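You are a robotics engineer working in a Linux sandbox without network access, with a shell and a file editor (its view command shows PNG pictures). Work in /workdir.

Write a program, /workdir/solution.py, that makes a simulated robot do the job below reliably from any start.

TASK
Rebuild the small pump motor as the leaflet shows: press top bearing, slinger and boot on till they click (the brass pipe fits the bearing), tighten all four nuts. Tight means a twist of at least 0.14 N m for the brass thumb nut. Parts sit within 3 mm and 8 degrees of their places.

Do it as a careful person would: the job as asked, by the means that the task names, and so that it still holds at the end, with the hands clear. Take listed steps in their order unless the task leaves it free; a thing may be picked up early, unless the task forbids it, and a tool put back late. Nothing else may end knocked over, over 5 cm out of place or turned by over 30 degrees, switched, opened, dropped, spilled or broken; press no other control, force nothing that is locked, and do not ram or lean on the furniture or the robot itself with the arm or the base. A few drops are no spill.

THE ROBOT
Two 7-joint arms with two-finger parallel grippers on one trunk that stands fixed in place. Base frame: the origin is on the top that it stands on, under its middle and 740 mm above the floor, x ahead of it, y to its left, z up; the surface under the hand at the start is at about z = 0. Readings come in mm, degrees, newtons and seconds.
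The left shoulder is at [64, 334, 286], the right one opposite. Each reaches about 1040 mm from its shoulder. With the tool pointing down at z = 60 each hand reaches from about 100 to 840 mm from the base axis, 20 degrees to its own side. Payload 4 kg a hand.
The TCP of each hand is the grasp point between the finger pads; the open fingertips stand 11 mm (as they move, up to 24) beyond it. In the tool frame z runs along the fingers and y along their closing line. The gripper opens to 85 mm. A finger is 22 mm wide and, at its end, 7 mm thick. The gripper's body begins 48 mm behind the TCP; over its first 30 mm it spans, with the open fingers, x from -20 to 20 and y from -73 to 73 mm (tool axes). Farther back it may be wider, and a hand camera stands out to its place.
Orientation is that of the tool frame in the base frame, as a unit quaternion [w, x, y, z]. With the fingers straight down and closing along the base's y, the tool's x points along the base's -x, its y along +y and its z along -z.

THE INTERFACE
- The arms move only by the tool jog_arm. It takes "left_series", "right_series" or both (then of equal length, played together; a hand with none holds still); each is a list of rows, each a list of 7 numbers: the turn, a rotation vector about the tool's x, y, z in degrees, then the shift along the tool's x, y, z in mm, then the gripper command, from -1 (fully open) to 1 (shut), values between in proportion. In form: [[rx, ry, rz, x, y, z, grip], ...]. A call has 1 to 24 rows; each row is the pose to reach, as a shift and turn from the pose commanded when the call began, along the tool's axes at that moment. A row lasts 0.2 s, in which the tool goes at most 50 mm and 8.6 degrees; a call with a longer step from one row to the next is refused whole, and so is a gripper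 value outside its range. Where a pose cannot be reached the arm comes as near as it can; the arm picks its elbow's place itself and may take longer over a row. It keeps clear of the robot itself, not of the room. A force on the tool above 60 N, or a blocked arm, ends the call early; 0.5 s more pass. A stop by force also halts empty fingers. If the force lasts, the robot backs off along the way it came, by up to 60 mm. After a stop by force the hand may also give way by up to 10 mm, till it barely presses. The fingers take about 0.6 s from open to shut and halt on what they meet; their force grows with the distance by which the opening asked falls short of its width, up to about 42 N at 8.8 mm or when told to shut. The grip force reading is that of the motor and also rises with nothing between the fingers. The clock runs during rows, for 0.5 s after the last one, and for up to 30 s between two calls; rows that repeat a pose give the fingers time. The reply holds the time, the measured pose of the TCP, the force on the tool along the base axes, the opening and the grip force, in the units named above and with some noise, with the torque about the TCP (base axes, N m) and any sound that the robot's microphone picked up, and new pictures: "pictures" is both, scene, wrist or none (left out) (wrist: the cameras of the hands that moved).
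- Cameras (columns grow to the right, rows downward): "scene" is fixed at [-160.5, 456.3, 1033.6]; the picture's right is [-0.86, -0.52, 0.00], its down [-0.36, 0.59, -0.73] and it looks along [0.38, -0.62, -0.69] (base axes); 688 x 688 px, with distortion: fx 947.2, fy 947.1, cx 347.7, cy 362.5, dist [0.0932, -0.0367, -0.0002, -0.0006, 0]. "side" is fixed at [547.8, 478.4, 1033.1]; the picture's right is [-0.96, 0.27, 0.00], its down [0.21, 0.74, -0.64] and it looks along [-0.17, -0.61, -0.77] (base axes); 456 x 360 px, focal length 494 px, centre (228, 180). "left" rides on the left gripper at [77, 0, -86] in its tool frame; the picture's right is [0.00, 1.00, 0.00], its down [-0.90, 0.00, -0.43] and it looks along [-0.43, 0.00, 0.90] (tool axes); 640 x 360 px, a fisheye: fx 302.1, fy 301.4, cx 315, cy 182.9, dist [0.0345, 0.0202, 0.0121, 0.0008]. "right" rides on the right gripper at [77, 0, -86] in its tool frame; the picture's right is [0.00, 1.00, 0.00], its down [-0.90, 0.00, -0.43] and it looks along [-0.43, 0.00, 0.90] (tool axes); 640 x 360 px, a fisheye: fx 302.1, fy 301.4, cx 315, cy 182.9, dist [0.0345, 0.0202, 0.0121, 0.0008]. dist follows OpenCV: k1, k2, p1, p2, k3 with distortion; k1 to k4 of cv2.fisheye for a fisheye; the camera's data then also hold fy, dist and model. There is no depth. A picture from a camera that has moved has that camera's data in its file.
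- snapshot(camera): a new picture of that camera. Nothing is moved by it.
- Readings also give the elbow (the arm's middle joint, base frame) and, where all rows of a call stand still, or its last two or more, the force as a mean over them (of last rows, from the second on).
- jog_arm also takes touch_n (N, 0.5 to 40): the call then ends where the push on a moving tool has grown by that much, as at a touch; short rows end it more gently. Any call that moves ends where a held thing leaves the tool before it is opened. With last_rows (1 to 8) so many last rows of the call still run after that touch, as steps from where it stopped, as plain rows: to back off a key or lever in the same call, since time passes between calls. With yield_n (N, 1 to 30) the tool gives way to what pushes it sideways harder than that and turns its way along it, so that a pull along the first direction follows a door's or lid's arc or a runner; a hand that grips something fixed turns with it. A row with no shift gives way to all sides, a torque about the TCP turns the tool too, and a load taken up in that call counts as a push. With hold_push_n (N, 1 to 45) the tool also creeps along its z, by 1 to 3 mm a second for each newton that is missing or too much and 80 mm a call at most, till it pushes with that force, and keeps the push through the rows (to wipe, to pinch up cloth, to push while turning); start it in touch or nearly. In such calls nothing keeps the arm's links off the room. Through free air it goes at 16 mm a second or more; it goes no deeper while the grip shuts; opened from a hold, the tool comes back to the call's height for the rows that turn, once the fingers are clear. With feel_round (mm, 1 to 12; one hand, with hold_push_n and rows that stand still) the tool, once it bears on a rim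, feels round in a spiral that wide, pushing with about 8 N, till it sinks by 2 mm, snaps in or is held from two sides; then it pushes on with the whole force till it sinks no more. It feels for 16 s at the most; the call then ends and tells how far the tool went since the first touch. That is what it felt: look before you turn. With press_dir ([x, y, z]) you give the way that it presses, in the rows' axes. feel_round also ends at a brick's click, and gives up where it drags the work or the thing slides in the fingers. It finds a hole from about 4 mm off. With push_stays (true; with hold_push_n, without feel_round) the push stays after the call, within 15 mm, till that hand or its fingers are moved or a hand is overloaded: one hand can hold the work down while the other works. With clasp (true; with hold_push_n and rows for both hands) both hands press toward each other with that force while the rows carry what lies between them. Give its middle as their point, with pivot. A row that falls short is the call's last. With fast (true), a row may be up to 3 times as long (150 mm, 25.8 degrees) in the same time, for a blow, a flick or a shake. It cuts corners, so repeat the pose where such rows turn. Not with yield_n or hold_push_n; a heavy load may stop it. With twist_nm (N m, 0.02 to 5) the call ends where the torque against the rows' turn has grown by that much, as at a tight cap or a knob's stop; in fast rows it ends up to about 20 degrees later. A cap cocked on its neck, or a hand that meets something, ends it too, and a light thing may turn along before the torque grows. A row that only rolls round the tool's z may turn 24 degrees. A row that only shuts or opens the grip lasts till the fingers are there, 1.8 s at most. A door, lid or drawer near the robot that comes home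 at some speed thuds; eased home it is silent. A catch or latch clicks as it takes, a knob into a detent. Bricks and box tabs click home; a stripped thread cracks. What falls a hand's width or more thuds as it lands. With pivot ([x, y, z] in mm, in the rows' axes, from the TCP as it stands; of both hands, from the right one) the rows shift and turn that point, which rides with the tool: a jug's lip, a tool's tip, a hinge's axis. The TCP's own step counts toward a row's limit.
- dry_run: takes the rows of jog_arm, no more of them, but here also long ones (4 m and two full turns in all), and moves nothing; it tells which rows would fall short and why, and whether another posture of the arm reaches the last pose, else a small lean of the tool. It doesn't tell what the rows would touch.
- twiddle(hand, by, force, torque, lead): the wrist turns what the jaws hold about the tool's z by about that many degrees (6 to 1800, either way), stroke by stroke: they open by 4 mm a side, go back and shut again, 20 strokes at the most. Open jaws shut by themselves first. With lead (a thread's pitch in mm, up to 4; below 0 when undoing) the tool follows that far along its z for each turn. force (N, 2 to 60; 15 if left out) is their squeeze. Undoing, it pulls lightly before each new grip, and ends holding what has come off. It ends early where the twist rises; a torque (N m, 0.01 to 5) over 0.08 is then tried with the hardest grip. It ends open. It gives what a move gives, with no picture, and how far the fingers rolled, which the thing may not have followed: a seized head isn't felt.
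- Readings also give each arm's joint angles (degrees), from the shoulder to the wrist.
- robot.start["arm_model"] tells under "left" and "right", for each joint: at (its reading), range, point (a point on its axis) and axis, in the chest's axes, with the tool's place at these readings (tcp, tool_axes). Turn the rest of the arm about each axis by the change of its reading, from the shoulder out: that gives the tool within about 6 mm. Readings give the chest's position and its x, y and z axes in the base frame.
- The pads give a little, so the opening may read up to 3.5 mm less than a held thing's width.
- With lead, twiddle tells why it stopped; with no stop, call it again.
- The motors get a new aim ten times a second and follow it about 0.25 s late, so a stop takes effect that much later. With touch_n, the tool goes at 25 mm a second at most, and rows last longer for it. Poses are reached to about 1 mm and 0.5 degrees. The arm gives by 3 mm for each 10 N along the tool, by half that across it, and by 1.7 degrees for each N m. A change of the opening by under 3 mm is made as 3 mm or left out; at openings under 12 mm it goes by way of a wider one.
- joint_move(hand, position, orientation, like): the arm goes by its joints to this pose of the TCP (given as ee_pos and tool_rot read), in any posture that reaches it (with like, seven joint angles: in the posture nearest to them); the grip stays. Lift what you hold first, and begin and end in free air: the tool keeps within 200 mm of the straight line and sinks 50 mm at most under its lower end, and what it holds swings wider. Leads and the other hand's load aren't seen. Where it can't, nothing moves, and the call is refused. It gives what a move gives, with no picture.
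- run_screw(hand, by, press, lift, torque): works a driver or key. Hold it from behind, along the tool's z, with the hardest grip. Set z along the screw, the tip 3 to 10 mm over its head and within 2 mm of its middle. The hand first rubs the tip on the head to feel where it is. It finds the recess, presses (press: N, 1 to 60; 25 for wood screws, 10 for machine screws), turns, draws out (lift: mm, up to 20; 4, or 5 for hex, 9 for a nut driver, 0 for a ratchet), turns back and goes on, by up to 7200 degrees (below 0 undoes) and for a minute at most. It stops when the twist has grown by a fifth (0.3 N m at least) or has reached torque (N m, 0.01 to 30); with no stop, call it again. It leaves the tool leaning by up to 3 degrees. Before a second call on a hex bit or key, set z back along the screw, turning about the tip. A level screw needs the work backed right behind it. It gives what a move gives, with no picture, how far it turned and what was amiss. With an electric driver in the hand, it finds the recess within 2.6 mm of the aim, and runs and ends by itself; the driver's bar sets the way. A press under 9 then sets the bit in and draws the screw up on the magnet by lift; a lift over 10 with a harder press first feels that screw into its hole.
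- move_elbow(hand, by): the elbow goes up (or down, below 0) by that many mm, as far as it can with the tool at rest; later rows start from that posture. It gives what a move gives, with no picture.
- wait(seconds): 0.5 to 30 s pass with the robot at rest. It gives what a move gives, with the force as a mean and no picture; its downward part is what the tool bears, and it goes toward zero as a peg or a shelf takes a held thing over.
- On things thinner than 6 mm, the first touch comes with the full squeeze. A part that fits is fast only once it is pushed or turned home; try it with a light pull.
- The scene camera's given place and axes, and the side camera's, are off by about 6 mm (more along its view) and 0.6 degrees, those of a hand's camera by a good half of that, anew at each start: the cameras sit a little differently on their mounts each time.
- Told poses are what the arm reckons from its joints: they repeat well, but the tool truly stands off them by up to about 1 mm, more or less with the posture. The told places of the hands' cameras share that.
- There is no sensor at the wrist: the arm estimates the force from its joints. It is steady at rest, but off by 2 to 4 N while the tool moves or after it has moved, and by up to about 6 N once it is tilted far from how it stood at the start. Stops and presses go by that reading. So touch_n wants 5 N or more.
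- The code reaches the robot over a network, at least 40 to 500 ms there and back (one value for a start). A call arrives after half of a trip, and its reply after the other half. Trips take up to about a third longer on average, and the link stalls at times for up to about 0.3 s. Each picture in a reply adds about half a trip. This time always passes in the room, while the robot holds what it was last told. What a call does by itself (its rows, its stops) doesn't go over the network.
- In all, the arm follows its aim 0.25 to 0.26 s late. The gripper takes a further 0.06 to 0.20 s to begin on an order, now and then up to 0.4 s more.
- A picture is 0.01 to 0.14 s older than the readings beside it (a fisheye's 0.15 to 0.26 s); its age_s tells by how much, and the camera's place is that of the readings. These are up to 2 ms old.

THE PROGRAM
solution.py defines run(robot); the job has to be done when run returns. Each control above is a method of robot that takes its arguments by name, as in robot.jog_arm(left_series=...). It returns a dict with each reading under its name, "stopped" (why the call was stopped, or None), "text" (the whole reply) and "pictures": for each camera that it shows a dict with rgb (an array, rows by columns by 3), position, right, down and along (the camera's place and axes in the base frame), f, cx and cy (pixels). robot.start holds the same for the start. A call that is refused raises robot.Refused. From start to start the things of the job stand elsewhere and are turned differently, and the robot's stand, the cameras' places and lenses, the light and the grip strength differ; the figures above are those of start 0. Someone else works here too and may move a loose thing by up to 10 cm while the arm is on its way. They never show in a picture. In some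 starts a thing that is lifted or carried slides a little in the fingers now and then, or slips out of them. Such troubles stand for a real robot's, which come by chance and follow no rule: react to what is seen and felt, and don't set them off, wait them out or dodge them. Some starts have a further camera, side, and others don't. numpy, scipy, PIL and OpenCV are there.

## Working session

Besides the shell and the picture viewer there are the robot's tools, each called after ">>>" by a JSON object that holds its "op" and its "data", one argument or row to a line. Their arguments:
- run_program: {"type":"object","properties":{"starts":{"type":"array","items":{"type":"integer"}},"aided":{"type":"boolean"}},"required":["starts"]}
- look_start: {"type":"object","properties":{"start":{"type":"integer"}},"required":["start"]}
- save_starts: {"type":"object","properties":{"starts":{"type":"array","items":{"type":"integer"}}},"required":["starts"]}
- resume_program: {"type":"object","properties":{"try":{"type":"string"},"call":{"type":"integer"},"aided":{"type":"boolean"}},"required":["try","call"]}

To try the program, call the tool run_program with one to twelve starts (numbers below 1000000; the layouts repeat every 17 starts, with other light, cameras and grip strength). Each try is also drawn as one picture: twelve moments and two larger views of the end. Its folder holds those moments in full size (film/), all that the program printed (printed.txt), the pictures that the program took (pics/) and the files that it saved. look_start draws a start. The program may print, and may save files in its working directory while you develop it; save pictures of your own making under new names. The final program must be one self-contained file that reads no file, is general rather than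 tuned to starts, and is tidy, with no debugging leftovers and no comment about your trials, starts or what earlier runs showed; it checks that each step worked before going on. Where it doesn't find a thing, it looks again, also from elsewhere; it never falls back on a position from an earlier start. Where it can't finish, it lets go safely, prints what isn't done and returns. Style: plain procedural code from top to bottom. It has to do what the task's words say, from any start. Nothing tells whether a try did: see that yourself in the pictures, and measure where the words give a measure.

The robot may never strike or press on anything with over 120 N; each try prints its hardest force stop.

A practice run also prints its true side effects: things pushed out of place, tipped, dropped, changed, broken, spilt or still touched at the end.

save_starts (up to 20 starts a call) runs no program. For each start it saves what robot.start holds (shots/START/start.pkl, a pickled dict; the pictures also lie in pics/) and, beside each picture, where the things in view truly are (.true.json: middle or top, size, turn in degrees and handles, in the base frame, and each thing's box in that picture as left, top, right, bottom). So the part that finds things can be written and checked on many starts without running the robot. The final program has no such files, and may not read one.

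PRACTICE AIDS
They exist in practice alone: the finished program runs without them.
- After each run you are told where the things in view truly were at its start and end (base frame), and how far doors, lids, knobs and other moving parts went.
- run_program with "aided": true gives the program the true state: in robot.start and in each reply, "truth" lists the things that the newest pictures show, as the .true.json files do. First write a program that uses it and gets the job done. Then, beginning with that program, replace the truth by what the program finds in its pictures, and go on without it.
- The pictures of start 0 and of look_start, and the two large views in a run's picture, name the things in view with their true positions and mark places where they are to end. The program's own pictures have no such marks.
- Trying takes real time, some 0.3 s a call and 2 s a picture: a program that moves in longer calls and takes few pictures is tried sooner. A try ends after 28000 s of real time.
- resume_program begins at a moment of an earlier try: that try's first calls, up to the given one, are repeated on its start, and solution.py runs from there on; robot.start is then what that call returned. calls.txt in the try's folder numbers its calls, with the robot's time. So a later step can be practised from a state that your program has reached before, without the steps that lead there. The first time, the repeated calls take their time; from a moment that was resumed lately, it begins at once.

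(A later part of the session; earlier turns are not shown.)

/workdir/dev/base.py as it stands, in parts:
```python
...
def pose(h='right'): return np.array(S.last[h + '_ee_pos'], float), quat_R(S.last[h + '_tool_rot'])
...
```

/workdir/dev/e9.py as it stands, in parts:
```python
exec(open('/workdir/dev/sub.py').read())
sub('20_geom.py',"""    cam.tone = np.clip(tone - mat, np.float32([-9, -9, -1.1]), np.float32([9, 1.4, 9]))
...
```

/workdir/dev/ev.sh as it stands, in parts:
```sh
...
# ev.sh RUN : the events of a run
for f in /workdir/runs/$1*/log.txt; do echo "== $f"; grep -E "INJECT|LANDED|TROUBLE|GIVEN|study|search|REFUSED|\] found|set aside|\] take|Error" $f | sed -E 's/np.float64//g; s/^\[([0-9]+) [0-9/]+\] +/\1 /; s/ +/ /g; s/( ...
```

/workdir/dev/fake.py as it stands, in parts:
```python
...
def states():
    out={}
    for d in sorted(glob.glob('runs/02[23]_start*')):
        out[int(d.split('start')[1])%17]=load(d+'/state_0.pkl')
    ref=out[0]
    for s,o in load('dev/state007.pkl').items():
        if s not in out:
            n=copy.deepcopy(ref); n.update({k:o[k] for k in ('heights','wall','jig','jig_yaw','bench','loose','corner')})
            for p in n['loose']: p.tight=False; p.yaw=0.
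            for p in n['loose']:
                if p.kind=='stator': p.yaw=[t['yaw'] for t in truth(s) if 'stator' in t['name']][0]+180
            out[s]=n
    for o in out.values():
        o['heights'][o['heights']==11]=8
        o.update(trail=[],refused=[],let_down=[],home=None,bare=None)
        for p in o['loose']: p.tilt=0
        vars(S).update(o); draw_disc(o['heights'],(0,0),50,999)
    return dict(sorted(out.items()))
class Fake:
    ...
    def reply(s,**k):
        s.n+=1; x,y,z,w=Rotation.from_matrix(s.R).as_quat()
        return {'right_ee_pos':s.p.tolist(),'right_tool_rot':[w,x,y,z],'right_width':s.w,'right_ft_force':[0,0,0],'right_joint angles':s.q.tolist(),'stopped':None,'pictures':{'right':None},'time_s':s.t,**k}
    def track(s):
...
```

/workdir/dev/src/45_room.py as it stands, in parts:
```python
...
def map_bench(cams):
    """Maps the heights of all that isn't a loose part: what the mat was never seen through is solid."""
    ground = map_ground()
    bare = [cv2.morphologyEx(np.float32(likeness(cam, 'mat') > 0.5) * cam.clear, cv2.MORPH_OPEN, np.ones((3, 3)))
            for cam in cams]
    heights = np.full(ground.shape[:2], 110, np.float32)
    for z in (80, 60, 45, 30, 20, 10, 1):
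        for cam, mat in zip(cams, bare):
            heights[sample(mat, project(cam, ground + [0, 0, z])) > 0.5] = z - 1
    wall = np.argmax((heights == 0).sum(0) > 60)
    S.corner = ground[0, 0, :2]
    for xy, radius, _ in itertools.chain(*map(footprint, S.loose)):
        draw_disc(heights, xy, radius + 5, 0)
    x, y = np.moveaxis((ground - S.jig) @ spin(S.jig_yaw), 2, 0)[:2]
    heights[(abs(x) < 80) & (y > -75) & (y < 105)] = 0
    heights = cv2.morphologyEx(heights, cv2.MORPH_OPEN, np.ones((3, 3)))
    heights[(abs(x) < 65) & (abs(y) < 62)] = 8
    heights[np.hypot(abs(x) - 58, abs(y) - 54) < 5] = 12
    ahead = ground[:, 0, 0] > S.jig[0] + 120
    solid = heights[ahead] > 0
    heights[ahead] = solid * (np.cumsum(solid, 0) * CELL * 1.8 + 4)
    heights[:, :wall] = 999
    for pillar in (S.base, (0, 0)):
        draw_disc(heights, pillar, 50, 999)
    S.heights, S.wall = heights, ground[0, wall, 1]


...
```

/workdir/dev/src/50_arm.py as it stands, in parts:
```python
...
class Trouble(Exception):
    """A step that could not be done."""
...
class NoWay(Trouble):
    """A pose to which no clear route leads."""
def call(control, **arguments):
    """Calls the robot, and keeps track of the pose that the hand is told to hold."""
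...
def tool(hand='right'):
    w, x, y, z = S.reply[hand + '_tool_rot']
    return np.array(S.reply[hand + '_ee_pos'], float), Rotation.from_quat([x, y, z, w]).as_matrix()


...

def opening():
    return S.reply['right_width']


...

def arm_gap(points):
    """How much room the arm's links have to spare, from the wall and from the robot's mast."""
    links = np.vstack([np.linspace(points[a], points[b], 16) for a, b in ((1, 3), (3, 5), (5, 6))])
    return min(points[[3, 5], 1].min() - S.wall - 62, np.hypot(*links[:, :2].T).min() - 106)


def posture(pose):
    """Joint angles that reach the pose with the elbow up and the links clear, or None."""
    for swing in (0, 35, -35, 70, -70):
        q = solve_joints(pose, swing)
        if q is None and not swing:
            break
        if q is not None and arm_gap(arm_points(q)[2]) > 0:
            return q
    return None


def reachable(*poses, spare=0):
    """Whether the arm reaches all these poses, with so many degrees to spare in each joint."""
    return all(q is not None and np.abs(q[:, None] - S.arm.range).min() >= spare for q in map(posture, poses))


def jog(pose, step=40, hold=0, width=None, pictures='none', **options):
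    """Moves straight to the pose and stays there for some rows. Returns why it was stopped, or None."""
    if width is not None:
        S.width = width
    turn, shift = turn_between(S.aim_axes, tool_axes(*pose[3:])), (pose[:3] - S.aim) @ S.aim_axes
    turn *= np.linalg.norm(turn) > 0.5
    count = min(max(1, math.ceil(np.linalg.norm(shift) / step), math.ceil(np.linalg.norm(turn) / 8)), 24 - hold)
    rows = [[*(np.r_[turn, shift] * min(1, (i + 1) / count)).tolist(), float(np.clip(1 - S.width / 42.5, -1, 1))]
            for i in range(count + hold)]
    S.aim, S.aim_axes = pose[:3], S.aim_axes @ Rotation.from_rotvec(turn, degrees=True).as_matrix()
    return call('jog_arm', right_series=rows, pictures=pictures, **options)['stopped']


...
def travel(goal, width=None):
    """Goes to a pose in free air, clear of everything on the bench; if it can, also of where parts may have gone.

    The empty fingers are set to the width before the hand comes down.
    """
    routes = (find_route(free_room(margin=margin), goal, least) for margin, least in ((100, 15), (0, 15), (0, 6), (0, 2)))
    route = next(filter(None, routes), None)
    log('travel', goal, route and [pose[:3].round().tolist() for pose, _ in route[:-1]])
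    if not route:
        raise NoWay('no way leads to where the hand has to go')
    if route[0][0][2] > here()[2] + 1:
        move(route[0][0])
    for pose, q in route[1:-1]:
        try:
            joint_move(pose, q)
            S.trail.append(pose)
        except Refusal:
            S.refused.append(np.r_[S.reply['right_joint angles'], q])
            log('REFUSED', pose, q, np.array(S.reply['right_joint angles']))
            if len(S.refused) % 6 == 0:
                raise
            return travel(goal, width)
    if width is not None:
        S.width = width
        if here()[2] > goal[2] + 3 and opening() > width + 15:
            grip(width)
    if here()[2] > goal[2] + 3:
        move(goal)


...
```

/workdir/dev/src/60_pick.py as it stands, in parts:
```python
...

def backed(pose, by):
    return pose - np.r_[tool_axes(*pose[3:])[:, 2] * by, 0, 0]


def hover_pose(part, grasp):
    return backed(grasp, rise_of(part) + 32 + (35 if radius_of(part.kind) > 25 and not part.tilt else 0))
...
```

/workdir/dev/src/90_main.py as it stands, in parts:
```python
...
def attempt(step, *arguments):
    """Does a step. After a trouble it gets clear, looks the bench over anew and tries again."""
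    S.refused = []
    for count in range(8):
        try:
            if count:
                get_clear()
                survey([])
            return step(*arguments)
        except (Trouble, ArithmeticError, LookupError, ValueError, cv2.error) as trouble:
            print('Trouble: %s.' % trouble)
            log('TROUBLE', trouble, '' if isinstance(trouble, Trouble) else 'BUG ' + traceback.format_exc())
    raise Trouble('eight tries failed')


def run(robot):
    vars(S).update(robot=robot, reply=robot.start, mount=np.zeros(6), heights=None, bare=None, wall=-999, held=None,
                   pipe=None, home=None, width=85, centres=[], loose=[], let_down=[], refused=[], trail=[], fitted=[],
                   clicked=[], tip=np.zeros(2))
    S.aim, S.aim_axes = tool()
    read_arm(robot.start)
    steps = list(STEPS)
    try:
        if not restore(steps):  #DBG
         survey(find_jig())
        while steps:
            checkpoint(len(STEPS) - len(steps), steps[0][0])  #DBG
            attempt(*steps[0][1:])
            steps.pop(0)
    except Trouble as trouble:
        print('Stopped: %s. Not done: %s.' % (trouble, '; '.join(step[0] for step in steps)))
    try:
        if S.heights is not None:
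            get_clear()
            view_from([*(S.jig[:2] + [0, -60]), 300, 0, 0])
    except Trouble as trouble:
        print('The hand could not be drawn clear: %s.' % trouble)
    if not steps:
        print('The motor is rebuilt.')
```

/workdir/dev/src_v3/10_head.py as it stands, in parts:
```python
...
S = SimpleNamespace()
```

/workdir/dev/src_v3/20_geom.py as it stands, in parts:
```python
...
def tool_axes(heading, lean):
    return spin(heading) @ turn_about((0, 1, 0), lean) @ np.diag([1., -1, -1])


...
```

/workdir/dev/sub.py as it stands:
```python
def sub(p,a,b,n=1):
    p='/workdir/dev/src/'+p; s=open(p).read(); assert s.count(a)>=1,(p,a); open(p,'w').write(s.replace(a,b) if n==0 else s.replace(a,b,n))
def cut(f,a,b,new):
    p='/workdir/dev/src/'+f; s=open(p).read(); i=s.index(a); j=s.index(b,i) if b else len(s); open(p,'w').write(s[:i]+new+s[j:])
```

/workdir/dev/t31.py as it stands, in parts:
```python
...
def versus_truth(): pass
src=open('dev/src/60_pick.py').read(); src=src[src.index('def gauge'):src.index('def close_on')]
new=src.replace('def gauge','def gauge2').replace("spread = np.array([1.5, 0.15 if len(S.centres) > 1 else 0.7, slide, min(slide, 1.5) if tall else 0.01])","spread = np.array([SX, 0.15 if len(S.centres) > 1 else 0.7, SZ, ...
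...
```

```bash
cd /workdir && cat > /tmp/ed5.py <<'E'
exec(open('dev/sub.py').read())
f='50_arm.py'
cut(f,'def arm_gap','def posture','''def arm_gap(points):
    """How much room the arm's links have to spare, from the wall, the robot's mast and its other shoulder."""
    links = np.vstack([np.linspace(points[a], points[b], 16) for a, b in ((1, 3), (3, 5), (5, 6))])[:, :2]
    return min(points[[3, 5], 1].min() - S.wall - 62, np.hypot(*links.T).min() - 106,
               np.hypot(*(links - S.base * [1, -1]).T).min() - 140)


''')
cut(f,'def reachable','def jog','''def reachable(*poses, spare=0):
    """Whether the arm reaches all these poses, with so many degrees to spare in each joint.

    Those are ruled out that need the wrist where it has just failed to go.
    """
    if any(np.linalg.norm((backed(pose, 300) - backed(other, 300))[:3]) < 35 for pose in poses for other in S.beyond):
        return False
    return all(q is not None and np.abs(q[:, None] - S.arm.range).min() >= spare for q in map(posture, poses))


''')
sub(f,"    return call('jog_arm', right_series=rows, pictures=pictures, **options)['stopped']\n",'''    reply = call('jog_arm', right_series=rows, pictures=pictures, **options)
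    if 'out of reach' in reply['text'] and np.linalg.norm(tool()[0] - pose[:3]) > 2:
        S.beyond.append(pose)
        raise Trouble('the arm fell short')
    return reply['stopped']
''')
sub(f,'''            if len(S.refused) % 6 == 0:
                raise
''','''            if len(S.refused) % 5 == 0:
                S.beyond.append(goal)
                raise NoWay('the robot finds no way to where the hand has to go')
''')
sub('60_pick.py','''def backed(pose, by):
    return pose - np.r_[tool_axes(*pose[3:])[:, 2] * by, 0, 0]


''','')
sub(f,'''def opening():''','''def backed(pose, by):
    return pose - np.r_[tool_axes(*pose[3:])[:, 2] * by, 0, 0]


def opening():''')
sub('45_room.py',"for pillar in (S.base, (0, 0)):","for pillar in (S.base, (0, 0), S.base * [1, -1]):")
sub('90_main.py',"    S.refused = []\n","    S.refused, S.beyond = [], []\n")
sub('90_main.py',"refused=[], trail=[], fitted=[],\n                   clicked=[], tip=np.zeros(2))","refused=[], beyond=[], trail=[],\n                   fitted=[], clicked=[], tip=np.zeros(2))")
E
python3 /tmp/ed5.py; sed -i "s/o.update(trail=\[\],/o.update(beyond=[],trail=[],/; s/draw_disc(o\['heights'\],(0,0),50,999)/draw_disc(o['heights'],(0,0),50,999); draw_disc(o['heights'],(60,330),50,999)/; s/'stopped':None,'pictures'/'text':'','stopped':None,'pictures'/" dev/fake.py; export OMP_NUM_THREADS=1; (timeout 560 python3 dev/fake.py 3 > /tmp/f1.txt 2>&1 & timeout 560 python3 dev/fake.py 9 13 > /tmp/f2.txt 2>&1; wait); cut -c1-300 /tmp/f1.txt /tmp/f2.txt; grep -h "pipe seen" -B1 runs/029*/log.txt | cut -c1-100; dev/ev.sh 029_start211 0 200 | grep -v "^[0-9]* take\|set aside"; for r in 204 211 215; do python3 dev/stats.py 029_start$r; done
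```

```text
3 OK t 1035 calls 530 jm 65 pics 111 cpu 31 noroute 8 via 0 2:bearing(0) 2:bearing(14) 3:stator(20) 19:nut(-10) 23:capacitor(5) 24:boot(20) [(3, [203.0, -321.0, 69.0], [24.0, 24.0, 3.0, 145.0, 15.0, 29.0, 12.0], np.float64(0.3), np.float64(0.0)), (3, [203.0, -321.0, 69.0], [24.0, 24.0, 3.0, 145.0, 1
9 OK t 1056 calls 574 jm 70 pics 119 cpu 29 noroute 0 via 0 2:rotor(5) 2:bearing(5) 2:bearing(0) 2:bearing(25) 11:bell(20) 12:spacer(10) 13:spacer(5) 23:capacitor(-10) 24:boot(20) [('wall', 2), (2, [110.0, -110.0, 28.0], [67.0, 30.0, -5.0, 145.0, -13.0, 7.0, -48.0], np.float64(0.3), np.float64(0.0))
13 OK t 1067 calls 557 jm 72 pics 117 cpu 52 noroute 24 via 3 1:spring(14) 2:bearing(0) 3:stator(25) 5:fan(10) 6:sleeve(20) 13:spacer(5) 15:spacer(25) 21:slinger(20) []
[231 485/828] inspect pipe 0.75 0.75 2 0.94
[231 485/828] pipe seen True
--
[284 613/1021] inspect pipe 0.77 0.77 2 0.88
[284 613/1021] pipe seen True
--
[242 492/858] inspect pipe 0.77 0.77 4 0.97
[242 492/858] pipe seen True
== /workdir/runs/029_start211/log.txt
69 TROUBLE the bearing is no longer where it was 
86 found 19 of 19
86 search bearing [([210.0, -473.0], 0, (0.5)), ([14.0, -591.0], 90, (0.05)), ([108.0, -111.0], 62, (0.02)), ([-1.0, -567.0], 65, (0.02)), ([291.0, -504.0], 56, (0.0))]
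96 study bearing [ 210. -473.1] 3 [([210.5, -472.6], 0, 0, (0.41), (5.0)), ([210.0, -472.1], 90, 180, (0.09), (1.12)), ([210.0, -472.1], 90, 182, (0.09), (1.12))]
223 TROUBLE the bearing slipped out of the fingers 
239 found 14 of 14
239 search bearing [([471.0, -361.0], 0, (0.54)), ([167.0, -218.0], 65, (0.03)), ([115.0, -120.0], 90, (0.01))]
249 study bearing [ 471.3 -361.1] 3 [([471.3, -360.6], 0, 0, (0.52), (6.38)), ([471.8, -362.6], 90, 75, (0.12), (1.43)), ([471.8, -362.6], 90, 75, (0.12), (1.42))]
331 TROUBLE the spacer slipped out of the fingers 
348 found 12 of 12
348 search spacer [([268.0, -225.0], 0, (0.43)), ([359.0, -150.0], 64, (0.07)), ([96.0, -89.0], 60, (0.04)), ([157.0, -224.0], 90, (0.03))]
357 study spacer [ 268.2 -225.1] 3 [([268.2, -225.1], 0, 0, (0.54), (4.2)), ([269.8, -225.6], 90, 332, (0.28), (2.25)), ([269.8, -225.6], 90, 152, (0.28), (2.25))]
spring    n1 off sd [0. 0. 0.] max [0. 0. 0.] share min 0.55 pin min [0.6] [0.61] insp [] foot [ 0.22 -1.1 ]
bearing   n1 off sd [0. 0. 0.] max [0. 0. 0.] share min 0.47 pin min [0.24 0.27] [0.59 0.68] insp [0.52 0.83] foot [ 0.42 -0.4 ]
stator    n1 off sd [0. 0. 0.] max [0. 0. 0.] share min 0.37 pin min [0.27 0.28] [0.55 0.55] insp [0.24] foot [0.22 0.1 ]
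rotor     n1 off sd [0. 0. 0.] max [0. 0. 0.] share min 0.69 pin min [0.43 0.44] [0.52 0.52] insp [0.51] foot [ 0.1 -0.2]
fan       n1 off sd [0. 0. 0.] max [0. 0. 0.] share min 0.54 pin min [0.31] [0.56] insp [0.32] foot [0.51 0.4 ]
sleeve    n1 off sd [0. 0. 0.] max [0. 0. 0.] share min 0.42 pin min [0.46 0.58] [0.65 0.79] insp [0.36] foot [0.54 0.6 ]
pipe      n1 off sd [0. 0. 0.] max [0. 0. 0.] share min 0.72 pin min [0.69] [0.74] insp [0.7] foot [0.64 0.8 ]
bell      n1 off sd [0. 0. 0.] max [0. 0. 0.] share min 0.55 pin min [0.37] [0.58] insp [0.27] foot [0.1 1.3]
spacer    n1 off sd [0. 0. 0.] max [0. 0. 0.] share min 0.30 pin min [0.41 0.41] [0.55 0.59] insp [0.38 0.4  0.41] foot [0.71 1.  ]
nut       n1 off sd [0. 0. 0.] max [0. 0. 0.] share min 0.48 pin min [0.31 0.31] [0.67 0.72] insp [0.47 0.54 0.54] foot [1. 3.]
slinger   n1 off sd [0. 0. 0.] max [0. 0. 0.] share min 0.39 pin min [0.49 0.52] [0.62 0.67] insp [0.27] foot [0.4 0.7]
capacitor n1 off sd [0. 0. 0.] max [0. 0. 0.] share min 0.56 pin min [0.15 0.31] [0.56 0.6 ] insp [0.62] foot [0.7 1.1]
boot      n1 off sd [0. 0. 0.] max [0. 0. 0.] share min 0.41 pin min [0.61 0.65] [0.69 0.75] insp [0.72] foot [1.84 2.9 ]
start20 calibration  0.79; start20 dry fit 94.67; start20 touch 189.59 expected 190; start20 touch 82.69 expected 83.5
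spring    n1 off sd [0. 0. 0.] max [0. 0. 0.] share min 0.60 pin min [0.52] [0.61] insp [] foot [0.14 0.2 ]
bearing   n1 off sd [0. 0. 0.] max [0. 0. 0.] share min 0.46 pin min [0.   0.25] [0.01 0.64] insp [0.5 0.8] foot [0.2 0. ]
stator    n1 off sd [0. 0. 0.] max [0. 0. 0.] share min 0.38 pin min [0.29 0.3 ] [0.55 0.6 ] insp [0.3] foot [0.54 0.5 ]
rotor     n1 off sd [0. 0. 0.] max [0. 0. 0.] share min 0.56 pin min [0.42 0.42] [0.48 0.48] insp [0.55] foot [ 0.54 -0.5 ]
fan       n1 off sd [0. 0. 0.] max [0. 0. 0.] share min 0.43 pin min [0.31] [0.58] insp [0.28] foot [0.7 1.1]
sleeve    n1 off sd [0. 0. 0.] max [0. 0. 0.] share min 0.32 pin min [0.57] [0.69] insp [0.36] foot [0.32 0.5 ]
pipe      n1 off sd [0. 0. 0.] max [0. 0. 0.] share min 0.63 pin min [0.39] [0.62] insp [0.68] foot [0.45 0.5 ]
bell      n1 off sd [0. 0. 0.] max [0. 0. 0.] share min 0.40 pin min [0.38] [0.52] insp [0.27] foot [0.4 0.3]
spacer    n1 off sd [0. 0. 0.] max [0. 0. 0.] share min 0.40 pin min [0.34 0.44] [0.65 0.66] insp [0.37 0.39 0.41] foot [0.58 0.9 ]
nut       n1 off sd [0. 0. 0.] max [0. 0. 0.] share min 0.56 pin min [0.26 0.28] [0.73 0.77] insp [0.5  0.51 0.53] foot [0.63 0.  ]
slinger   n1 off sd [0. 0. 0.] max [0. 0. 0.] share min 0.63 pin min [0.4] [0.63] insp [0.24] foot [1.08 0.9 ]
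capacitor n1 off sd [0. 0. 0.] max [0. 0. 0.] share min 0.67 pin min [0.32 0.33] [0.54 0.55] insp [0.52] foot [0.5 0.7]
boot      n1 off sd [0. 0. 0.] max [0. 0. 0.] share min 0.44 pin min [0.31 0.66] [0.74 0.77] insp [0.71] foot [ 0.58 -1.2 ]
start21 calibration  0.82; start21 dry fit 95.21; start21 touch 189.71 expected 190; start21 touch 83.21 expected 83.5
spring    n1 off sd [0. 0. 0.] max [0. 0. 0.] share min 0.43 pin min [0.5] [0.52] insp [] foot [ 0.5 -1.2]
bearing   n1 off sd [0. 0. 0.] max [0. 0. 0.] share min 0.28 pin min [0.33 0.53] [0.68 0.68] insp [0.53 0.8 ] foot [ 0.45 -0.4 ]
stator    n1 off sd [0. 0. 0.] max [0. 0. 0.] share min 0.46 pin min [0.31] [0.6] insp [0.52] foot [ 0.42 -0.7 ]
rotor     n1 off sd [0. 0. 0.] max [0. 0. 0.] share min 0.57 pin min [0.35 0.38] [0.45 0.46] insp [0.48] foot [ 0.42 -0.4 ]
fan       n1 off sd [0. 0. 0.] max [0. 0. 0.] share min 0.25 pin min [0.25 0.29] [0.5  0.55] insp [0.35] foot [0.2 0.6]
sleeve    n1 off sd [0. 0. 0.] max [0. 0. 0.] share min 0.31 pin min [0.55 0.59] [0.71 0.77] insp [0.36] foot [ 0.1 -0.3]
pipe      n1 off sd [0. 0. 0.] max [0. 0. 0.] share min 0.59 pin min [0.53] [0.69] insp [0.75] foot [ 0.63 -0.7 ]
bell      n1 off sd [0. 0. 0.] max [0. 0. 0.] share min 0.42 pin min [0.35] [0.52] insp [0.29] foot [0.4 1.3]
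spacer    n1 off sd [0. 0. 0.] max [0. 0. 0.] share min 0.27 pin min [0.45 0.46] [0.65 0.7 ] insp [0.34 0.39 0.42] foot [ 1.9 16.4]
nut       n1 off sd [0. 0. 0.] max [0. 0. 0.] share min 0.65 pin min [0.29 0.33] [0.7  0.75] insp [0.53 0.57 0.6 ] foot [1.03 0.2 ]
slinger   n1 off sd [0. 0. 0.] max [0. 0. 0.] share min 0.52 pin min [0.44 0.47] [0.63 0.66] insp [0.29] foot [ 0.5 -0.2]
capacitor n1 off sd [0. 0. 0.] max [0. 0. 0.] share min 0.43 pin min [0.32 0.34] [0.55 0.56] insp [0.51] foot [0.85 0.4 ]
boot      n1 off sd [0. 0. 0.] max [0. 0. 0.] share min 0.39 pin min [0.47 0.59] [0.65 0.74] insp [0.73] foot [0.32 2.9 ]
start21 calibration  0.73; start21 dry fit 94.72; start21 touch 189.61 expected 190; start21 touch 82.91 expected 83.5
```

```bash
cd /workdir && f() { grep -v -E "   fit |picture" runs/029_start$1/log.txt | grep -B$3 -A$4 -E "$2" | sed -E 's/^\[([0-9]+) [0-9/]+\] +/\1 /; s/ +/ /g; s/np.float64//g' | cut -c1-150; echo; }; grep -h "foot \[" runs/029_start2{04,11,15}/log.txt | sed -E 's/.*foot \[(.*)\] seat (.*)/\1, \2/' | awk -F, '{printf "%s/%.1f ", $4, $3-$4} NR%20==0{print ""}'; echo; f 215 "foot \[.*12[56]\.[0-9]\] seat 110" 8 12; f 204 "foot .* seat 62.7" 6 1;  f 204 "foot .*12[78]\.[0-9]\] seat 124.8" 14 8
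```

```text
 26/-1.1  24.5/-1.0  22/0.1  22/-0.2  76/0.4  103.5/0.6  117/-0.4  125.7/0.8  98/1.3  110/0.4  110/0.9  110/1.0  110/0.3  124.8/3.0  124.8/-0.6  124.8/0.3  124.8/-1.2  124.8/-0.1  131.5/0.7  12/1.1 
 62.7/2.9  62.7/-1.9  26/0.2  24.5/-0.5  22/0.5  22/-0.5  76/1.1  103.5/0.5  117/0.0  125.7/0.5  98/0.3  110/-0.9  110/0.9  110/-1.2  110/0.8  124.8/-0.6  124.8/0.0  124.8/-1.0  124.8/-0.2  131.5/0.9 
 12/0.7  62.7/-1.2  26/-1.2  24.5/-0.4  22/-0.7  22/-0.4  76/0.6  103.5/-0.3  117/-0.7  125.7/-0.7  98/1.3  110/1.0  110/16.0  110/-2.1  110/1.0  110/16.4  110/-1.5  124.8/0.2  124.8/-1.6  124.8/-0.1 
 124.8/-0.8  131.5/-0.2  12/0.4  62.7/2.9  62.7/-0.9 
320 joint [ 415.6 -265.9 175.8 45. -0. ] w 13.6 g34 F [-0.6 -0.6 -0.9] 
321 jog_a [ 415.5 -266.4 175.9 45. -0. ] w 13.6 g34 F [-0.6 -0.5 -0.9] 
321 gauge spacer 0.5 [0.05, 0.04, 1.66, -0.0] 0.37
322 jog_a [ 415.2 -266.5 163.6 45. -0. ] w 13.6 g34 F [-2. -0.8 -0.7] 
323 jog_a {'touch_n': 7} [ 415.6 -266.6 154.7 45. -0. ] w 13.6 g34 F [-2.9 -1.4 0.4] stopped in row 4 : TOUCH
324 jog_a {'touch_n': 5} [ 415.6 -266.6 154.7 45. -0. ] w 13.6 g34 F [-2.5 -1.2 0.6] stopped in row 4 : TOUCH
325 jog_a {'touch_n': 7} [ 415.7 -266.6 154.7 45. -0. ] w 13.6 g34 F [-1.9 -0.7 1.1] stopped in row 2 : TOUCH
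326 jog_a {'touch_n': 5} [ 415.6 -266.7 154.6 45. -0. ] w 13.6 g34 F [-1.8 -0.7 0.6] stopped in row 3 : TOUCH
326 foot [0.2, -0.4, 126.0] seat 110
327 jog_a [ 415.3 -267.1 163.1 45. -0. ] w 13.6 g34 F [-0.8 -1.4 -1. ] 
328 jog_a [ 415.7 -266.7 177.6 45. -0. ] w 13.6 g34 F [ 0.5 0.8 -1.1] 
328 gauge spacer 0.49 [-0.04, -0.03, 1.17, 0.0] 0.58
329 jog_a [ 415.1 -266.7 164.2 45. -0. ] w 13.6 g34 F [-0.7 -1.7 1. ] 
330 jog_a {'touch_n': 7} [ 415.5 -266.8 154.3 45. -0. ] w 13.6 g33 F [ 0.2 -1.6 1. ] stopped in row 5 : TOUCH
331 jog_a {'touch_n': 5} [ 415.4 -266.8 154.2 45. -0. ] w 13.6 g34 F [-0.1 -1.9 0.6] stopped in row 3 : TOUCH
332 jog_a {'touch_n': 7} [ 415.5 -266.8 154.3 45. -0. ] w 13.6 g34 F [ 0.9 -1.4 1.4] stopped in row 3 : TOUCH
333 jog_a {'touch_n': 5} [ 415.3 -266.9 154.1 45. -0. ] w 13.6 g34 F [ 0.9 -1.5 1.2] stopped in row 4 : TOUCH
334 jog_a {'hold_push_n': 8, 'feel_round': 3} [ 414.4 -266.8 137. 45. -0. ] w 13.6 g34 F [-1.6 -1.8 2.9] stopped in row 4 : it sank and bears again, o
335 jog_a {'touch_n': 5} [ 414.4 -266.9 137.6 45. -0. ] w 13.6 g34 F [-1. -1.9 1.7] 
335 foot [-0.9, -0.6, 107.9] seat 110
336 jog_a [ 414.5 -266.9 137.7 45. -0. ] w 24.8 g0 F [-1. -1.9 1.9] 
--
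384 jog_a [ 344.4 -196.1 176. 45. -0. ] w 14.0 g34 F [-0.2 1.1 1. ] 
385 jog_a [ 344.3 -196. 176.2 45. -0. ] w 14.0 g34 F [-0.2 1.2 1. ] 
385 gauge spacer 0.54 [0.0, 0.0, 1.09, -0.0] 0.58
386 jog_a [ 343.9 -196.2 162.7 45. -0. ] w 14.0 g34 F [-0.4 -1. -0.3] 
387 jog_a {'touch_n': 7} [ 344.2 -196.6 155. 45. -0. ] w 14.0 g34 F [-0.1 0.7 -0.9] stopped in row 4 : TOUCH
388 jog_a {'touch_n': 5} [ 344. -196.8 154.7 45. -0. ] w 14.0 g34 F [-0.1 0.4 -1.1] stopped in row 4 : TOUCH
389 jog_a {'touch_n': 7} [ 344.1 -196.8 154.7 45. -0. ] w 14.0 g34 F [-1.2 0.8 -1.7] stopped in row 2 : TOUCH
390 jog_a {'touch_n': 5} [ 344.2 -196.8 154.8 45. -0. ] w 14.0 g34 F [-1.1 -0.9 -0.4] stopped in row 3 : TOUCH
390 foot [-0.2, -0.7, 126.4] seat 110
391 jog_a [ 344.7 -195.5 163.1 45. -0. ] w 14.0 g34 F [-0.6 -0.2 0.2] 
392 jog_a [ 344.8 -195.7 177. 45. -0. ] w 14.0 g34 F [-0.5 -0.4 -2.1] 
392 gauge spacer 0.54 [0.02, 0.03, 0.48, -0.0] 0.52
393 jog_a [ 344.2 -195.8 163. 45. -0. ] w 14.0 g34 F [-0.8 0. -0.6] 
394 jog_a {'touch_n': 7} [ 343.9 -196.1 154.7 45. -0. ] w 14.0 g34 F [ 0.2 -0.4 0.9] stopped in row 4 : TOUCH
395 jog_a {'touch_n': 5} [ 344. -196. 154.8 45. -0. ] w 14.0 g34 F [ 0.2 -0.4 1. ] stopped in row 3 : TOUCH
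396 jog_a {'touch_n': 7} [ 344.2 -196.2 154.8 45. -0. ] w 14.0 g34 F [-2.1 0.6 0.3] stopped in row 2 : TOUCH
397 jog_a {'touch_n': 5} [ 343.9 -196.3 154.3 45. -0. ] w 14.0 g34 F [-1.3 0.8 -1.1] stopped in row 3 : TOUCH
398 jog_a {'hold_push_n': 8, 'feel_round': 3} [ 344.1 -197.7 137.4 45. -0. ] w 14.0 g34 F [-0.6 -1.4 -0.3] stopped in row 4 : it sank and bears again,
399 jog_a {'touch_n': 5} [ 343.9 -198.1 137.4 45. -0. ] w 14.0 g34 F [-0.5 -1.3 -1. ] 
399 foot [-0.6, -1.8, 108.5] seat 110
400 jog_a [ 343.7 -198.1 136.3 45. -0. ] w 24.8 g0 F [ 0.1 -1.7 -1. ] 

589 jog_a [ 380.3 -151.6 125.6 90. 0. ] w 30.8 g34 F [0.8 1.1 0.5] 
590 jog_a [ 380.3 -151.7 125.9 90. 0. ] w 30.8 g34 F [0.9 1. 0.3] 
590 gauge boot 0.57 [-0.46, 0.1, -0.26, 0.0] 0.54
591 jog_a [ 380.4 -150.3 111.3 90. 0. ] w 30.8 g34 F [-0.1 1. 0.4] 
592 jog_a {'touch_n': 7} [ 379.9 -150.6 97.3 90. 0. ] w 30.8 g34 F [-0.2 1.1 1.7] 
593 jog_a {'touch_n': 5} [ 380.2 -150.5 95.1 90. 0. ] w 30.8 g35 F [-1. 1. 1.4] stopped in row 5 : TOUCH
593 foot [-0.1, 0.2, 65.6] seat 62.7
594 jog_a [ 380.1 -150.4 111.4 90. 0. ] w 30.8 g35 F [-1.2 3. 0.1] 
--
595 gauge boot 0.59 [-0.22, 0.02, 0.32, -0.0] 0.55
596 jog_a [ 380.3 -150.3 111.8 90. 0. ] w 30.8 g35 F [0.7 1.1 0.7] 
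597 jog_a {'touch_n': 7} [ 379.9 -150.5 97.7 90. 0. ] w 30.8 g35 F [0.1 2.1 0.5] 
598 jog_a {'touch_n': 5} [ 380.4 -150.7 95.2 90. 0. ] w 30.8 g35 F [0.1 0.1 1.1] stopped in row 6 : TOUCH
599 jog_a {'hold_push_n': 8, 'feel_round': 3} [ 381.9 -151.2 90.9 90. 0. ] w 30.8 g35 F [-5.4 3. 7.8] the right tool went since the first touch: [1.1,
600 jog_a {'touch_n': 5} [ 382.1 -151.5 90.7 90. 0. ] w 30.8 g35 F [-6.4 3.8 11.5] 
600 foot [1.6, -0.9, 60.8] seat 62.7
601 jog_a [ 381.8 -151.4 91.3 90. 0. ] w 41.7 g0 F [1. 0.5 0. ] 

374 jog_a [ 481.2 -189.7 42.1 55. -0. ] w 33.7 g0 F [-3.2 2.8 0.8] 
375 jog_a {'touch_n': 9} [ 480.6 -189.9 28.8 55. -0. ] w 33.7 g0 F [0.2 0.9 1.3] 
376 jog_a [ 480.5 -189.9 28.7 55. -0. ] w 21.9 g35 F [0.2 0.9 1.4] 
376 gauge nut 0.62 [-0.03, 0.16, 0.01, 0.0] 0.79
377 jog_a [ 480.4 -189.7 59. 55. -0. ] w 21.9 g35 F [-0.6 1.5 -0.8] 
377 travel [ 415.8 -196. 177.5 -45. 0. ] [[481.0, -190.0, 128.0], [416.0, -196.0, 248.0]]
378 jog_a [ 480.5 -189.9 128.1 55. -0. ] w 21.9 g34 F [-1.2 1.4 -0.1] 
379 joint [ 415.6 -196.1 248.3 -45. 0. ] w 21.9 g35 F [ 0.4 2.3 -1. ] 
380 jog_a [ 415.8 -196.1 176.6 -45. 0. ] w 21.9 g34 F [-0.4 2.6 3.2] 
381 jog_a [ 415.9 -196.1 177.4 -45. 0. ] w 21.9 g34 F [-0.6 3. 1.3] 
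381 gauge nut 0.79 [-0.44, -0.18, 0.12, 0.0] 0.65
382 jog_a [ 416. -196.6 163.3 -45. 0. ] w 21.9 g35 F [-0.7 3.1 -0.1] 
383 jog_a {'touch_n': 7} [ 415.8 -196.7 158.8 -45. 0. ] w 21.9 g35 F [ 1.5 -1.1 0.8] 
384 jog_a {'touch_n': 5} [ 415.9 -196.6 156.6 -45. 0. ] w 21.9 g35 F [-0.3 3.6 -0.4] stopped in row 4 : TOUCH
384 foot [-0.0, -0.2, 127.8] seat 124.8
385 jog_a [ 416.5 -196.5 163.9 -45. 0. ] w 21.9 g35 F [-0.3 2.9 1.6] 
386 jog_a [ 416.2 -196.5 177.8 -45. 0. ] w 21.9 g35 F [-0.9 2.3 -2. ] 
386 gauge nut 0.79 [-0.4, -0.02, -0.17, 0.0] 0.65
387 jog_a [ 416.2 -196.5 163.3 -45. 0. ] w 21.9 g35 F [0.2 1.5 0.9] 
388 jog_a {'touch_n': 7} [ 416.2 -196.6 158.4 -45. 0. ] w 21.9 g35 F [-1.3 3. 0.8] 
389 jog_a {'touch_n': 5} [ 416.1 -196.6 156. -45. 0. ] w 21.9 g34 F [-0.5 -1. 1.2] stopped in row 5 : TOUCH
390 jog_a {'hold_push_n': 8, 'feel_round': 3} [ 415.7 -197.4 152.9 -45. 0. ] w 21.6 g35 F [-0.9 2.6 2.2] stopped in row 4 : it sank and bears again, o
391 jog_a {'touch_n': 5} [ 415.7 -197.4 152.9 -45. 0. ] w 21.6 g35 F [-1.5 2. 4.7] 
```

```bash
cd /workdir && ls dev/src && wc -l dev/src/*.py && ls runs | tail -8
```

```text
10_head.py
12_dbg.py
15_parts.py
20_geom.py
25_hand.py
30_edges.py
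35_jig.py
40_find.py
45_room.py
50_arm.py
55_survey.py
60_pick.py
70_fit.py
90_main.py
   21 dev/src/10_head.py
   43 dev/src/12_dbg.py
   51 dev/src/15_parts.py
   98 dev/src/20_geom.py
   36 dev/src/25_hand.py
  120 dev/src/30_edges.py
   70 dev/src/35_jig.py
  252 dev/src/40_find.py
   96 dev/src/45_room.py
  256 dev/src/50_arm.py
  146 dev/src/55_survey.py
  360 dev/src/60_pick.py
  158 dev/src/70_fit.py
  199 dev/src/90_main.py
 1906 total
028_start11
028_start13
028_start16
028_start7
029_start204
029_start211
029_start215
029_start217
```

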